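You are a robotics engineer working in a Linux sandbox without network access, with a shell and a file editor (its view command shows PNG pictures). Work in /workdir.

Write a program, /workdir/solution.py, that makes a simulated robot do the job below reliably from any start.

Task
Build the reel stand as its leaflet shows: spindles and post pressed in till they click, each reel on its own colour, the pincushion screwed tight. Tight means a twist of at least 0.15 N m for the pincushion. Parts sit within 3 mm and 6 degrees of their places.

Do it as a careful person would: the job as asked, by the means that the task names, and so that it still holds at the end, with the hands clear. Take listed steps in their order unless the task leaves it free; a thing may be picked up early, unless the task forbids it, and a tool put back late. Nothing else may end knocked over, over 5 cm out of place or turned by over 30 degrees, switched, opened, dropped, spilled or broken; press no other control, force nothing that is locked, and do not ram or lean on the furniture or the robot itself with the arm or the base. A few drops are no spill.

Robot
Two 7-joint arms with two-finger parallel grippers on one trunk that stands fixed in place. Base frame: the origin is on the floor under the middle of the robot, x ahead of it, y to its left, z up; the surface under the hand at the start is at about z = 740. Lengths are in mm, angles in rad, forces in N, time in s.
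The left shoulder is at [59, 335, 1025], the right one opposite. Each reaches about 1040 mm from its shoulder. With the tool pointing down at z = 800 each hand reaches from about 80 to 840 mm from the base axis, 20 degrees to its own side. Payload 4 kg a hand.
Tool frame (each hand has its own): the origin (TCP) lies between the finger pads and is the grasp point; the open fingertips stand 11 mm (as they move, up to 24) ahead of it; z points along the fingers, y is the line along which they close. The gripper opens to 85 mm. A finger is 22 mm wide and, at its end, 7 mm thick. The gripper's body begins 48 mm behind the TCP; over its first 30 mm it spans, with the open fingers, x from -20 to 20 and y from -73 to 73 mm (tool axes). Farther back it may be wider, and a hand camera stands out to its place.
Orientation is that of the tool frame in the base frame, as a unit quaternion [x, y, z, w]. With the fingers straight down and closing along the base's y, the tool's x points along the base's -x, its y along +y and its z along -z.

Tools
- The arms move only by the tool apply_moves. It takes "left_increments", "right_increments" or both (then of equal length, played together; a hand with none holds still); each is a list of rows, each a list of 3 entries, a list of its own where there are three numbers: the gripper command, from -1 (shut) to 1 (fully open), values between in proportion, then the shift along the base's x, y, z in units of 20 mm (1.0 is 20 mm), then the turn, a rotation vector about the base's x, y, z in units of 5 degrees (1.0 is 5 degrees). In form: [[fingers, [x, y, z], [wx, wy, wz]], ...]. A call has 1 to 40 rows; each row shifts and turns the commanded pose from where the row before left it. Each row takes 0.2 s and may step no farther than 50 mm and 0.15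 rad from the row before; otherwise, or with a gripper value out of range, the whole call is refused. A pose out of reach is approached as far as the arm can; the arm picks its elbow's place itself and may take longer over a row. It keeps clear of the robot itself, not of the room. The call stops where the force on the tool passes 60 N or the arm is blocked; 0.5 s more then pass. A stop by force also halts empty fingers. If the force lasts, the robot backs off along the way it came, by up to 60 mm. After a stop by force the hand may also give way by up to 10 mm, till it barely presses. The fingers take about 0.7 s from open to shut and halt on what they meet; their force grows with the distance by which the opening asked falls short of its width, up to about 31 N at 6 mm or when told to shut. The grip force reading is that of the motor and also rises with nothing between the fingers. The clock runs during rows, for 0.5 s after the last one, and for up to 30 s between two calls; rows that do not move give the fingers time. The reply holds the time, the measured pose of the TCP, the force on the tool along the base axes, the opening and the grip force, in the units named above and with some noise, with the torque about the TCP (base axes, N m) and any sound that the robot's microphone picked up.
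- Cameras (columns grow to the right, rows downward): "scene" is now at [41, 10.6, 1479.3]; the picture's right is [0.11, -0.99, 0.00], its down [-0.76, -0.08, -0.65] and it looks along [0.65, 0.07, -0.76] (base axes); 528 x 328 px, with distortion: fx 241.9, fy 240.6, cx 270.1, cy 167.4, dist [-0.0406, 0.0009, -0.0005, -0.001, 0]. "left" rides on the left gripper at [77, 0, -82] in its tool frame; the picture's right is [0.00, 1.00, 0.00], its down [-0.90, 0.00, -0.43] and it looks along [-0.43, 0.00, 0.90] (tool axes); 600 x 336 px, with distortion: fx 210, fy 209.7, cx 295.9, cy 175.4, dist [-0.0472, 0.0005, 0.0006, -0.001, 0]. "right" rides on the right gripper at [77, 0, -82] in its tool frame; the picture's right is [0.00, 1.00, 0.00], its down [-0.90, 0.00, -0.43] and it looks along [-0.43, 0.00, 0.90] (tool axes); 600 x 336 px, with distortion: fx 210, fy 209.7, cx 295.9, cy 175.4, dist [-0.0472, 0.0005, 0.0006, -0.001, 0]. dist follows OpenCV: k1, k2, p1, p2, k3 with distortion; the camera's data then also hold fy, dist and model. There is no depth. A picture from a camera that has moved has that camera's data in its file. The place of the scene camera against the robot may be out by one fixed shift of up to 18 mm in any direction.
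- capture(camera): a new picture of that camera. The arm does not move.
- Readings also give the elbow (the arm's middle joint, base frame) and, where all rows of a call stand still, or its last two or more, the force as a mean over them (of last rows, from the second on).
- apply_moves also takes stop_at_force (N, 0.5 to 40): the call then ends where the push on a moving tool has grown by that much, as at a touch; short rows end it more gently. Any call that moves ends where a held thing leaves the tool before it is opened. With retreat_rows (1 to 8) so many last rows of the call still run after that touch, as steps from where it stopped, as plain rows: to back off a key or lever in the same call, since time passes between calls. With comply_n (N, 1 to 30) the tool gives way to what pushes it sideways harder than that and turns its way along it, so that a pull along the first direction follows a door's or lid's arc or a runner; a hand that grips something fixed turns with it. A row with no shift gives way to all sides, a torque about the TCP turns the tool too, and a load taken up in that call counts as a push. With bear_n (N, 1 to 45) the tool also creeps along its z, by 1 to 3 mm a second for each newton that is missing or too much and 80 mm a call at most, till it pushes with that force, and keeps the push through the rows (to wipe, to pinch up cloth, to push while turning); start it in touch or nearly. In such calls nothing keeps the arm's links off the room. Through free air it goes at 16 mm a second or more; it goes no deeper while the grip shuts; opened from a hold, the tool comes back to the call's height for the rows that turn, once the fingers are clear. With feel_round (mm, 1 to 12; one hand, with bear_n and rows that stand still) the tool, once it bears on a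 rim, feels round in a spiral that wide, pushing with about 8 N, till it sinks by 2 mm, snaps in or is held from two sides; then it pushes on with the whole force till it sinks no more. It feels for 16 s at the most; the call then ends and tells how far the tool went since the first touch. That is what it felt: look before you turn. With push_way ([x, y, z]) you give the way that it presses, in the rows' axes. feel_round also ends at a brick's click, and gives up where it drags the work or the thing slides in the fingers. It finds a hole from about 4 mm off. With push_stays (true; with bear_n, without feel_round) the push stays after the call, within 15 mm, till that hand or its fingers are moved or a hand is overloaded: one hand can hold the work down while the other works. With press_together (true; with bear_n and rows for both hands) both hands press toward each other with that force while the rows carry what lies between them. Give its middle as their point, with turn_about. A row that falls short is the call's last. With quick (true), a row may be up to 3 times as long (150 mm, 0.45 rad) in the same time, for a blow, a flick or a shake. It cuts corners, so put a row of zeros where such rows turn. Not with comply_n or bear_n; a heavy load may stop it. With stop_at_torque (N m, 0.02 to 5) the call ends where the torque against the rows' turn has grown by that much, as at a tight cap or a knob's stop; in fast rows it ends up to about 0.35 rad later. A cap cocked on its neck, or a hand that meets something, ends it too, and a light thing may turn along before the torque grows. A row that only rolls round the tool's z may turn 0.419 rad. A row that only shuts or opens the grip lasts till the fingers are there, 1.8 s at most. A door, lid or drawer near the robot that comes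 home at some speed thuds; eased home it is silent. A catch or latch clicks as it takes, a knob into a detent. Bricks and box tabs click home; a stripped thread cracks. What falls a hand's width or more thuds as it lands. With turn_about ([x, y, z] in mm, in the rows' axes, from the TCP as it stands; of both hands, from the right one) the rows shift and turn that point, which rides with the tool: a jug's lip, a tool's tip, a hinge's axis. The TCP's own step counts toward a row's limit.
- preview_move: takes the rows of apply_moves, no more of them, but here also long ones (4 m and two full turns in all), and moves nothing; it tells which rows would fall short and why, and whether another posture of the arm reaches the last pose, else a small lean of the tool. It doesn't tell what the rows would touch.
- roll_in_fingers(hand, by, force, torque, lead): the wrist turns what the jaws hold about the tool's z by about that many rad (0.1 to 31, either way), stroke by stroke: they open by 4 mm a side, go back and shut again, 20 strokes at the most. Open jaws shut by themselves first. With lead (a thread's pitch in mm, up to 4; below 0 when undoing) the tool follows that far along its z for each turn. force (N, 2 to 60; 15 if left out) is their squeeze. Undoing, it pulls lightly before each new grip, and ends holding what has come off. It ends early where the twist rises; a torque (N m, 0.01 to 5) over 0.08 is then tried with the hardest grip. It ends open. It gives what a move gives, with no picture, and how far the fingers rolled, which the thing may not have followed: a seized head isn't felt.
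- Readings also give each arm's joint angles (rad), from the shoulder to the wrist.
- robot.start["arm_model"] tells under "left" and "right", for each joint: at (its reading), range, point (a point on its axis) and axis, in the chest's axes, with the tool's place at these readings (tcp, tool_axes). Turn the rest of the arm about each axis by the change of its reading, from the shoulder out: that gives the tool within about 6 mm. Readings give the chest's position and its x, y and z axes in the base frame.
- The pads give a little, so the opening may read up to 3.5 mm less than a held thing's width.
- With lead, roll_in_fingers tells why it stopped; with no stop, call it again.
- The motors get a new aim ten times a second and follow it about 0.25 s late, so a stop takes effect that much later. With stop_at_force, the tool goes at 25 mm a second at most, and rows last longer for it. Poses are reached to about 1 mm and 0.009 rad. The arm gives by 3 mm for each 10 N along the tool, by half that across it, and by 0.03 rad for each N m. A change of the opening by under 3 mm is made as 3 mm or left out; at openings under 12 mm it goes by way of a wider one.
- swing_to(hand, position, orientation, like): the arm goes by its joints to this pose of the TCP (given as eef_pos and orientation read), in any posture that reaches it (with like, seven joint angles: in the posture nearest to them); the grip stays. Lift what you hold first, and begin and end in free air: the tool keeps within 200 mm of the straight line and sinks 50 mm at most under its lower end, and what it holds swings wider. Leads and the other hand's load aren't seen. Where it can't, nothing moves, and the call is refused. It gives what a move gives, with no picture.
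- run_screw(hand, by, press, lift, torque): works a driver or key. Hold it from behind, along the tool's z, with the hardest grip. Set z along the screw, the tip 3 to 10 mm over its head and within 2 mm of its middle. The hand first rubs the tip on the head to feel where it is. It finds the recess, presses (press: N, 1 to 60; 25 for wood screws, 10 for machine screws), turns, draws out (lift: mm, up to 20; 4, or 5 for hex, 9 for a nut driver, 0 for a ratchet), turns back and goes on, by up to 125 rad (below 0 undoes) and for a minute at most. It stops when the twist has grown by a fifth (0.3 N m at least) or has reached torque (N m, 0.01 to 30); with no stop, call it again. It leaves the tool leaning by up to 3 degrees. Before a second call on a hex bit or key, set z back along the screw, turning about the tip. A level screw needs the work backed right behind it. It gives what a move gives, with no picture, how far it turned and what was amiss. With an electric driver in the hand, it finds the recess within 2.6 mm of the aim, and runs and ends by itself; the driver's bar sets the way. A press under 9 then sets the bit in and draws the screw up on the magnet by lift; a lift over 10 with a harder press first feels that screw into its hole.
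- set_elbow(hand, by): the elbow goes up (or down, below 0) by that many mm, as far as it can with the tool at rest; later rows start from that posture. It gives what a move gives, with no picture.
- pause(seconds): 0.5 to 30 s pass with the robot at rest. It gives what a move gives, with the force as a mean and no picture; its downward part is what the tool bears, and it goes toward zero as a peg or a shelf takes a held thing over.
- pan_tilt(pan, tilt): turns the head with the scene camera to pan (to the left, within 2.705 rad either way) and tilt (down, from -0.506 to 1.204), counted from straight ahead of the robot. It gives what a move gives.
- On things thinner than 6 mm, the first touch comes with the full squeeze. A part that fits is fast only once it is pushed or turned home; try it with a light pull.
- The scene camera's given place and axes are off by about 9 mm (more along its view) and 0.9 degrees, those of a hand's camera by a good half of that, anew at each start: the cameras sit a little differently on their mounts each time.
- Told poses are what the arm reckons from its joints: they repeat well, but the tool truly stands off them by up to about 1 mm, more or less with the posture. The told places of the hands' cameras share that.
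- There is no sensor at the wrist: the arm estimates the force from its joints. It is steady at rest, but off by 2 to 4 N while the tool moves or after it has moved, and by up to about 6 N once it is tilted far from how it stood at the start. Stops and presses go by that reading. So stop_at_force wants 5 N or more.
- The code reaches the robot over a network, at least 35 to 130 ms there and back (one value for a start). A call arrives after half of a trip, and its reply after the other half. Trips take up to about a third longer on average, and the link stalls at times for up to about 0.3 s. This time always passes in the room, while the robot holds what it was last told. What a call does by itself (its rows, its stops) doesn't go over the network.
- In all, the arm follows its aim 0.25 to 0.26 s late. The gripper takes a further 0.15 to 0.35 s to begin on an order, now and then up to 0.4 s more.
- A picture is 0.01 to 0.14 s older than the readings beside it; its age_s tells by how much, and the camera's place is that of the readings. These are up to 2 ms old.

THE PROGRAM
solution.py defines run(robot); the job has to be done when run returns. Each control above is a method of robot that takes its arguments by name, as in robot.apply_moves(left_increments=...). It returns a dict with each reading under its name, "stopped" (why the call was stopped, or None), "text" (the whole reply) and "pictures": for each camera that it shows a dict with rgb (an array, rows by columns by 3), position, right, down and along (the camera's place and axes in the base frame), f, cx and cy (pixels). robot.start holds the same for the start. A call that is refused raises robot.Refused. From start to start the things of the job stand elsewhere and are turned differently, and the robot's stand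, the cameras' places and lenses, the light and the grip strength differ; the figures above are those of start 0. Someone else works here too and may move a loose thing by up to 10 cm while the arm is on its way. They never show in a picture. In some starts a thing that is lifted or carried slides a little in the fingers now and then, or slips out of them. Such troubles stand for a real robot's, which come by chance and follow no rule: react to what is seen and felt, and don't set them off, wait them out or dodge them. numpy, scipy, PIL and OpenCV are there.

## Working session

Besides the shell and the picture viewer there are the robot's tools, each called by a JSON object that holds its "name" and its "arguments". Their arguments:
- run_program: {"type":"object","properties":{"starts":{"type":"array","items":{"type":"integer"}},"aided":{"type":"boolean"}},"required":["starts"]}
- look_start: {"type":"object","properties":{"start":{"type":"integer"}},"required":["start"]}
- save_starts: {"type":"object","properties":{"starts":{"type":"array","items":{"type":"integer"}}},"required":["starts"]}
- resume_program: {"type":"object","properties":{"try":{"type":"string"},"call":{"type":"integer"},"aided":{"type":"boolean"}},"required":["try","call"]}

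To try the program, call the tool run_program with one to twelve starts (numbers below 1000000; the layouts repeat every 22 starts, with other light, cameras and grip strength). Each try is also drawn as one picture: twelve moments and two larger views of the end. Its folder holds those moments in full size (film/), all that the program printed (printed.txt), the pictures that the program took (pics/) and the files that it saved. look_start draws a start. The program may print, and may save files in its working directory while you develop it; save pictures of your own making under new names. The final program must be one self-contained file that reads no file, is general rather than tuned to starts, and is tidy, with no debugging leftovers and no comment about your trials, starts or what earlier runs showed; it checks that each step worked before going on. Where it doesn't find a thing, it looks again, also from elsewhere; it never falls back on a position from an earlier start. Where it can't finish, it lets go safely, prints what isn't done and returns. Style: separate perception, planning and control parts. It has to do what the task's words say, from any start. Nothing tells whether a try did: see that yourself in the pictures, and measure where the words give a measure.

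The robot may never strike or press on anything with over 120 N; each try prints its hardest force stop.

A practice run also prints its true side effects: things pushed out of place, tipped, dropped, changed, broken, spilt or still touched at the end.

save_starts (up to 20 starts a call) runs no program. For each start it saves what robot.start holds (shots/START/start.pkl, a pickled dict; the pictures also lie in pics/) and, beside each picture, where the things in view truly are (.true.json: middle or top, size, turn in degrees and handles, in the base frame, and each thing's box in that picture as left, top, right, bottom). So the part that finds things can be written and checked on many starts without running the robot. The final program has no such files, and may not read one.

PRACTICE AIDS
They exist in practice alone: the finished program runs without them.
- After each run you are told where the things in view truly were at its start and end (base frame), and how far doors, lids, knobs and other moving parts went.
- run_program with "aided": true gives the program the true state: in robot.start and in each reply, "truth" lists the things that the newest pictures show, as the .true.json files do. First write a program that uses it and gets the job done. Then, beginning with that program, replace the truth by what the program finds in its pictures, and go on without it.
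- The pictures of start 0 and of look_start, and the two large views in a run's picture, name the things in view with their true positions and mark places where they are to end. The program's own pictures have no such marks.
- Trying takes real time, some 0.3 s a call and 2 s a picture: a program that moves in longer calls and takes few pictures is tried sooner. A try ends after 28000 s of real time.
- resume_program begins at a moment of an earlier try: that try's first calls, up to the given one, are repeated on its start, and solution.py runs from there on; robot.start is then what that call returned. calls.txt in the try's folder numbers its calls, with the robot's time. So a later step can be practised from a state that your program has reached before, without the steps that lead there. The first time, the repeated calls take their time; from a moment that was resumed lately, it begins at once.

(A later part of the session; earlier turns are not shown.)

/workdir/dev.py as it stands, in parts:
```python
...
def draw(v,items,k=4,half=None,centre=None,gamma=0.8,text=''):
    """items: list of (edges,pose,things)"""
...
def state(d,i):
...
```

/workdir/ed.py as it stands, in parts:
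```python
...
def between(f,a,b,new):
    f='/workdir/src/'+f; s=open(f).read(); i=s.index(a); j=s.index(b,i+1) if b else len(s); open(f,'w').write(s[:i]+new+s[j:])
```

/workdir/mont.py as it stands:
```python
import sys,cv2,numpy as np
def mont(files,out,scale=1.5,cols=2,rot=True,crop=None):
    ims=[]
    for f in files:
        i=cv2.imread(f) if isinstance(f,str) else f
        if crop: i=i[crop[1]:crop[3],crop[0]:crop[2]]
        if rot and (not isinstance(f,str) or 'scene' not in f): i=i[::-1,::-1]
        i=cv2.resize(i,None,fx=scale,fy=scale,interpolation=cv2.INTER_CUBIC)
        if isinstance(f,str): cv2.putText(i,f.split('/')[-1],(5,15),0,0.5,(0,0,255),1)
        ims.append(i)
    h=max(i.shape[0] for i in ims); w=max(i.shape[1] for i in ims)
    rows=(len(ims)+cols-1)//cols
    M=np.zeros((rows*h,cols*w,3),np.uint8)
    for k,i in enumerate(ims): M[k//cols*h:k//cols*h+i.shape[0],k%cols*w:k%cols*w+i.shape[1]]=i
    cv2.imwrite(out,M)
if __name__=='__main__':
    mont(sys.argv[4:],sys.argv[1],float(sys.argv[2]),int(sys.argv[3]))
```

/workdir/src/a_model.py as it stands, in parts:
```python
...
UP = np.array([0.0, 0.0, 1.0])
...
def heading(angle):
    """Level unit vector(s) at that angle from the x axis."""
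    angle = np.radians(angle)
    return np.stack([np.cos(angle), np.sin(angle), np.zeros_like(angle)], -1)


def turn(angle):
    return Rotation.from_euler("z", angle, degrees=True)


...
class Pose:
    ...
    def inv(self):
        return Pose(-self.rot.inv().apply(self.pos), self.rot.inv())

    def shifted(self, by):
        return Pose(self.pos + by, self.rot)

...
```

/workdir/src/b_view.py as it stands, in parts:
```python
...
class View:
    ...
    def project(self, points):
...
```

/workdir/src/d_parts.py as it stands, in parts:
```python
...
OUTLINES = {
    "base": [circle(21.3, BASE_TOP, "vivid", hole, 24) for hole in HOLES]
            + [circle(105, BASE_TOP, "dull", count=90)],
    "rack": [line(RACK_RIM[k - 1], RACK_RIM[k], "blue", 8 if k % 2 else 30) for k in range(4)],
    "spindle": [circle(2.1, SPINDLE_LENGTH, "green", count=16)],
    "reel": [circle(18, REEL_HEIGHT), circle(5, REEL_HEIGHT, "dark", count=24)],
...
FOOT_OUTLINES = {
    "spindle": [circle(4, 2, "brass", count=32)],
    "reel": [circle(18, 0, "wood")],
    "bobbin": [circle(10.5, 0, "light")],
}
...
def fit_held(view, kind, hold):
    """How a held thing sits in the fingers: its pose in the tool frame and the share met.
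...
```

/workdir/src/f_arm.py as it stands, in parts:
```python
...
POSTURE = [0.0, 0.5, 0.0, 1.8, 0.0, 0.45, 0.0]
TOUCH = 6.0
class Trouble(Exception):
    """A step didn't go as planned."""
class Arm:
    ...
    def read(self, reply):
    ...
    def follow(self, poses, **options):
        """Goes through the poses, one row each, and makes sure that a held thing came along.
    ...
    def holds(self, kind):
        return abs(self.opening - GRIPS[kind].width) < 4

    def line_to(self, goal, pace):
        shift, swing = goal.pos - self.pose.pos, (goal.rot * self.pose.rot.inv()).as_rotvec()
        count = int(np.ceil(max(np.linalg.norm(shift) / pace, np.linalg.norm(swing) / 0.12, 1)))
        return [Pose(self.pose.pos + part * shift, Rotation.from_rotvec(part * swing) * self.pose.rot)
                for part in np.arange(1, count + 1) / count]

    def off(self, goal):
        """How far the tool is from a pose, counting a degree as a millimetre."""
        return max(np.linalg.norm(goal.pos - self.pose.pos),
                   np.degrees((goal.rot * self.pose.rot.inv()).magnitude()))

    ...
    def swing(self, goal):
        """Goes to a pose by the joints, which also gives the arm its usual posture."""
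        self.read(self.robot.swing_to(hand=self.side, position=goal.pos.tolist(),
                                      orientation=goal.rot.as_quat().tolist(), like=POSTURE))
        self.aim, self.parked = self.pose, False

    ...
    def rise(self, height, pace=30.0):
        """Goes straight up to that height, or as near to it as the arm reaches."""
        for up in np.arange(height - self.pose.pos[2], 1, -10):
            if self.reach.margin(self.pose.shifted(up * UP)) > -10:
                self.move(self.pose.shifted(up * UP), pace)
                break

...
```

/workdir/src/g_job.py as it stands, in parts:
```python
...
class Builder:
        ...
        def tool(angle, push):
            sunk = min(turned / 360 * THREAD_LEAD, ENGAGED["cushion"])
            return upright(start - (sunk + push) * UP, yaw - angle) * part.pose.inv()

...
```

```bash
cd /workdir && cat > t14.py <<'E'
from dev import *
ims=[]
for d,i in [('016_start4',39),('016_start4',47),('016_start4',262),('016_start4',408),('016_start4',481),('016_start5',338)]:
    s=state(d,i); k=s.held.kind
    e=OUTLINES[k]+FOOT_OUTLINES.get(k,[])
    h,met=fit_held(s.v,k,s.held.pose)
    a,b=s.v.tool*s.held.pose,s.v.tool*h
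    lv=turn(s.v.tool.yaw).inv()
    print(d,i,k,lv.apply(b.pos-a.pos),lv.apply(b(75*UP)-a(75*UP)),round(met,2))
    c=s.v.project(a(40*UP))
    for p in (a,b): ims.append(draw(s.v,[(e,p,[])],k=2,half=110,centre=c,text=f'{d} {i}'))
mont(ims,'v/a.png',1,4,rot=False)
E
python t14.py
```

```text
016_start4 39 spindle [-0.6 -0.8 -4. ] [-0.7 -0.6 -4. ] 0.95
016_start4 47 spindle [ 0.1 -0.   0. ] [0. 0. 0.] 0.99
016_start4 262 spindle [ 1.3 -0.6 -5.1] [-0.6 -0.7 -5.1] 0.95
016_start4 408 spindle [-9.3 -0.2  1.8] [ 3.3 -0.5  0.7] 1.0
016_start4 481 spindle [ 0.2 -0.4 -4.9] [-0.8 -0.7 -4.9] 0.87
016_start5 338 spindle [-4.7  0.2  2.5] [-0.4  0.2  2.3] 0.87
```

View /workdir/v/a.png

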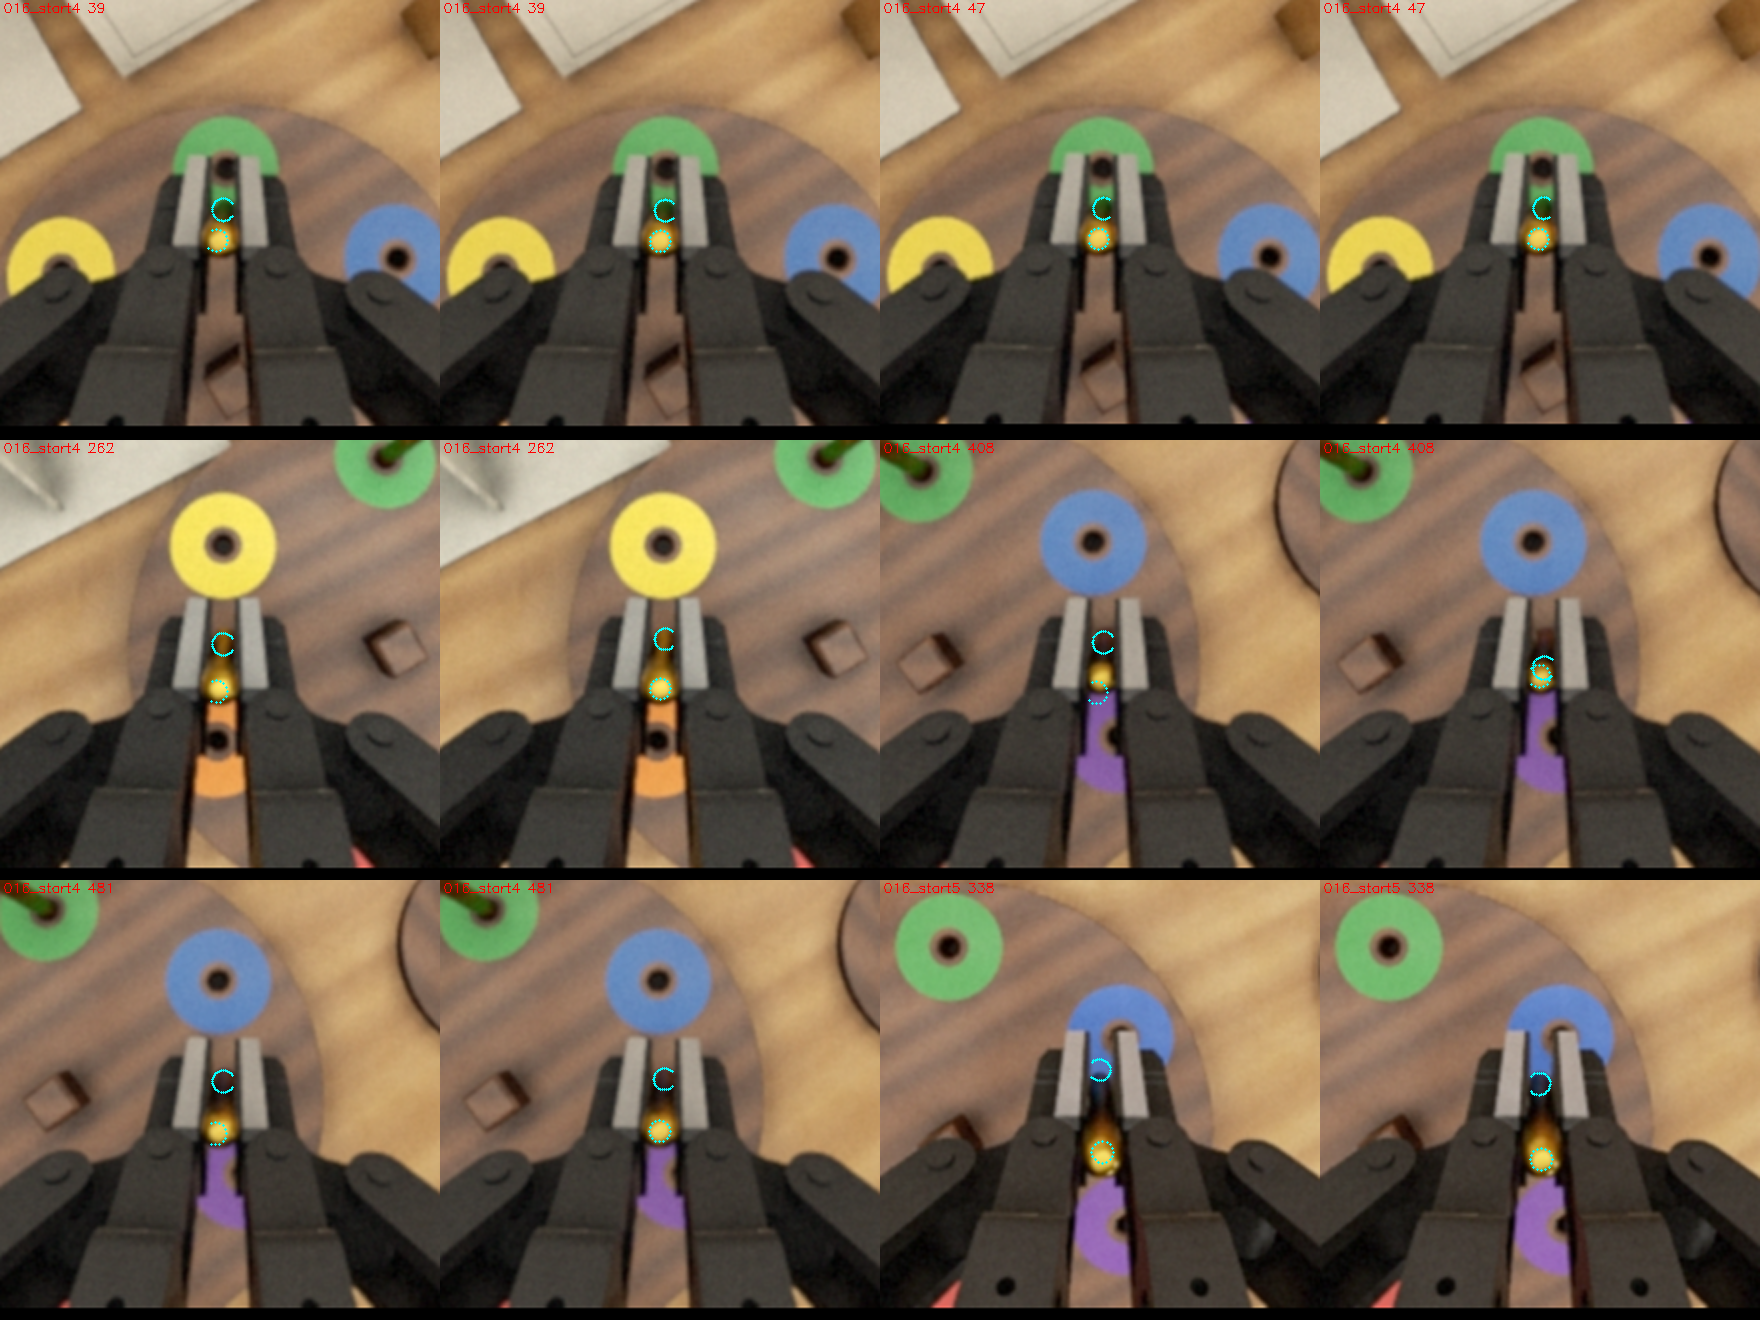

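```bash
cd /workdir && cat > /tmp/e.py <<'E'
from ed import *
f='src/f_arm.py'
between(f,'    def follow(self','    def holds(self','''    def follow(self, poses, bearing=False, **options):
        """Goes through the poses, one row each, and makes sure that a held thing came along.

        Rows count from the commanded pose, which lies off the measured one while the arm is
        bearing on something.
        """
        rows = [[self.fingers, ((b.pos - a.pos) / 20).tolist(),
                 (np.degrees((b.rot * a.rot.inv()).as_rotvec()) / 5).tolist()]
                for a, b in zip([self.aim] + poses, poses)]
        for first in range(0, len(rows), 40):
            self.read(self.robot.apply_moves(**{f"{self.side}_increments": rows[first:first + 40]},
                                             **options))
            if self.stopped or self.fell_short:
                break
        bearing = bearing and not (self.stopped or self.fell_short) and self.off(poses[-1]) > 1.8
        self.aim, self.parked = poses[-1] if bearing else self.pose, False
        if self.held and not self.holds(self.held.kind):
            raise Trouble(f"the {self.held.kind} has left the fingers")

''')
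between(f,'    def swing(self','    def rise(self','''    def swing(self, goal):
        """Goes to a pose by the joints, which also gives the arm its usual posture."""
        try:
            self.read(self.robot.swing_to(hand=self.side, position=goal.pos.tolist(),
                                          orientation=goal.rot.as_quat().tolist(), like=POSTURE))
        except self.robot.Refused as refusal:
            raise Trouble(f"the {self.side} arm can't swing there: {refusal}") from refusal
        self.aim, self.parked = self.pose, False

    def feel_to(self, goal, pace, force=TOUCH):
        """Goes straight toward a pose till the push grows by force, and eases off there."""
        self.follow(self.line_to(goal, pace), bearing=True, stop_at_force=force)
        self.ease()

    def feel_down(self, height, pace, force=TOUCH):
        self.feel_to(self.pose.shifted((height - self.pose.pos[2]) * UP), pace, force)

    def ease(self):
        if self.aim is not self.pose:
            self.follow([self.pose])

    def wiggle(self, radius):
        """Bears down lightly and goes once round a small circle, so that a part slips off a rim."""
        down = self.pose.shifted(-4.5 * UP)
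        ways = heading(self.pose.yaw + np.arange(180, 571, 30.0))
        self.follow([down] + [down.shifted(radius * way) for way in ways] + [down], bearing=True)
        self.ease()

    def is_held_down(self):
        """Tries with a light pull whether the held thing is fast."""
        start = self.pose
        self.follow([start.shifted(2.5 * UP), start.shifted(5 * UP)], bearing=True)
        fast = self.pose.pos[2] - start.pos[2] < 2.8
        self.follow([start])
        return fast

''')
E
cat ed.py; python /tmp/e.py; grep -n "def " src/f_arm.py; python lg.py 019_start8 1 2000 2>/dev/null | tail -30 | cut -c1-150; cat runs/019_start8/printed.txt | head -30
```

```text
def sub(f,a,b):
    f='/workdir/src/'+f; s=open(f).read(); assert s.count(a)==1,(f,a,s.count(a)); open(f,'w').write(s.replace(a,b))
def between(f,a,b,new):
    f='/workdir/src/'+f; s=open(f).read(); i=s.index(a); j=s.index(b,i+1) if b else len(s); open(f,'w').write(s[:i]+new+s[j:])
14:    def __init__(self, robot, side):
30:    def read(self, reply):
39:    def look(self):
43:    def follow(self, poses, **options):
61:    def holds(self, kind):
64:    def line_to(self, goal, pace):
70:    def off(self, goal):
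75:    def move(self, goal, pace=40.0, within=3.0):
88:    def swing(self, goal):
94:    def feel_to(self, goal, pace, force=TOUCH):
99:    def ease(self):
103:    def wiggle(self, radius):
110:    def is_held_down(self):
118:    def rise(self, height, pace=30.0):
125:    def set_opening(self, opening):
-4.5 None 918.8 2.9  False
1.7 None 918.8 0.3  False
5.0 None 923.9 0.0  False
-5.1 None 918.8 0.2  False
-15.0 6 918.8 0.2 ose now lies on the row's line, as far along as the tool got False
5.0 None 928.1 0.8  False
-5.0 None 918.9 0.9  False
-15.0 6 918.8 0.3 ose now lies on the row's line, as far along as the tool got False
5.0 None 923.4 0.2  False
-5.0 None 918.7 -0.4  FalseTraceback (most recent call last):
  File "/tmp/e.py", line 3, in <module>
    between(f,'    def follow(self','    def holds(self','''    def follow(self, poses, bearing=False, **options):
    ~~~~~~~^^^^^^^^^^^^^^^^^^^^^^^^^^^^^^^^^^^^^^^^^^^^^^^^^^^^^^^^^^^^^^^^^^^^^^^^^^^^^^^^^^^^^^^^^^^^^^^^^^^^^^^
            """Goes through the poses, one row each, and makes sure that a held thing came along.
            ^^^^^^^^^^^^^^^^^^^^^^^^^^^^^^^^^^^^^^^^^^^^^^^^^^^^^^^^^^^^^^^^^^^^^^^^^^^^^^^^^^^^^
    ...<16 lines>...
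    
    
    ''')
    ^^^^
  File "/workdir/ed.py", line 4, in between
    f='/workdir/src/'+f; s=open(f).read(); i=s.index(a); j=s.index(b,i+1) if b else len(s); open(f,'w').write(s[:i]+new+s[j:])
                           ~~~~^^^
FileNotFoundError: [Errno 2] No such file or directory: '/workdir/src/src/f_arm.py'
```

```bash
cd /workdir && python lg.py 013_start3 1 2000 'screw|cushion' | head -30 | cut -c1-150; python lg.py 013_start3 1 2000 'press_home' | head -20 | cut -c1-150; ls runs/011_start0; tail -c 1500 runs/011_start0/printed.txt
```

```text
641 t840 r 16 [0.25] p701.2,-5.8,916.9 y47 F2.5,-2.2,-0.1 w44.1 STOP  put>screw_home
44 t85 l 10 [16] p772.4,-35.7,800.5 y-27 F1.3,-0.1,-1.0 w8.1 STOP snap put>press_home>feel_to
90 t141 l 10 [16] p769.1,42.0,799.8 y-22 F2.6,-1.0,-0.3 w8.1 STOP snap put>press_home>feel_to
112 t170 l 10 [16] p707.0,-77.7,800.2 y-33 F1.3,-0.1,1.6 w8.1 STOP snap put>press_home>feel_to
134 t198 l 10 [16] p699.3,77.8,800.6 y-22 F1.4,-0.2,-1.4 w8.1 STOP snap put>press_home>feel_to
162 t233 l 10 [16] p637.6,-41.3,800.0 y-33 F1.9,-1.0,-3.2 w8.1 STOP snap put>press_home>feel_to
206 t286 l 10 [16] p633.1,36.6,801.0 y-27 F-3.7,1.4,12.3 w8.1  snap put>press_home>feel_to
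207 t286 l 1  p633.1,36.6,801.0 y-27 F2.9,-1.9,-2.3 w8.1   put>press_home
511 t666 r 11 [16] p702.6,0.5,845.4 y2 F1.3,-1.0,2.4 w27.9 STOP  put>press_home>feel_to
512 t669 r 12 [22] p702.3,-0.5,843.8 y3 F-0.2,-1.3,1.7 w27.9 STOP snap put>press_home>feel_to
calls.txt
film
film.png
pics
printed.txt
shots.pkl
solution.py
 -0.3, 1.9] Tz -0.06 w 44.1 
stroke 11 [712.1   7.2 915.2] F [-0.9, 2.4, 4.7] Tz 0.02 w 44.1 
   regrip [713.9   2.9 915.6] F [-1.2, -4.2, 1.9] Tz -0.07 w 44.1 
stroke 12 [711.5   7.  915.1] F [-0.5, 0.2, 4.8] Tz 0.02 w 44.1 
   regrip [713.8   3.3 914.7] F [2.7, -0.7, 1.5] Tz 0.08 w 44.4 
stroke 13 [712.4   7.  914.3] F [0.5, 0.4, 4.7] Tz 0.07 w 44.4 
   regrip [714.    3.3 915.1] F [2.5, -0.1, 1.9] Tz 0.07 w 44.1 
stroke 14 [712.    6.9 914.8] F [-2.7, 0.5, 5.8] Tz 0.0 w 44.1 
   regrip [714.2   3.3 915.6] F [1.6, -2.6, 2.6] Tz -0.03 w 44.1 
stroke 15 [712.3   6.9 915.2] F [1.1, 1.7, 4.2] Tz 0.0 w 44.1 
   regrip [714.3   3.  914.8] F [2.2, -2.6, 1.4] Tz -0.04 w 44.8 
stroke 16 [712.7   6.8 914.9] F [2.7, 1.1, 3.0] Tz -0.02 w 44.8 
   regrip [714.7   3.  915.8] F [2.5, -2.1, 1.2] Tz -0.11 w 44.1 
stroke 17 [712.5   6.9 915.5] F [2.3, 1.3, 6.3] Tz 0.06 w 44.1 
   regrip [714.8   3.7 916.5] F [2.1, -1.9, 2.6] Tz -0.2 w 44.1 
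stroke 18 [713.6   6.7 916.1] F [-0.2, 0.5, 3.7] Tz 0.0 w 44.1 
   regrip [714.7   2.9 915.5] F [2.8, -2.2, 0.2] Tz 0.03 w 44.8 
stroke 19 [712.7   6.6 915.2] F [2.0, 0.2, 3.3] Tz 0.02 w 44.8 
   regrip [714.5   3.  915.7] F [2.7, -3.1, 0.6] Tz 0.13 w 43.8 
stroke 20 [712.8   6.9 915.1] F [1.8, 1.0, 3.0] Tz 0.0 w 43.8 
   regrip [714.5   3.6 915.4] F [1.6, 1.6, 0.5] Tz -0.19 w 44.4 
stroke 21 [712.9   4.8 915.3] F [2.0, -2.3, 2.2] Tz 0.02 w 44.4 stopped in row 6 (right hand): the torque grew by the amount asked; the commanded pose is now the measured one
```

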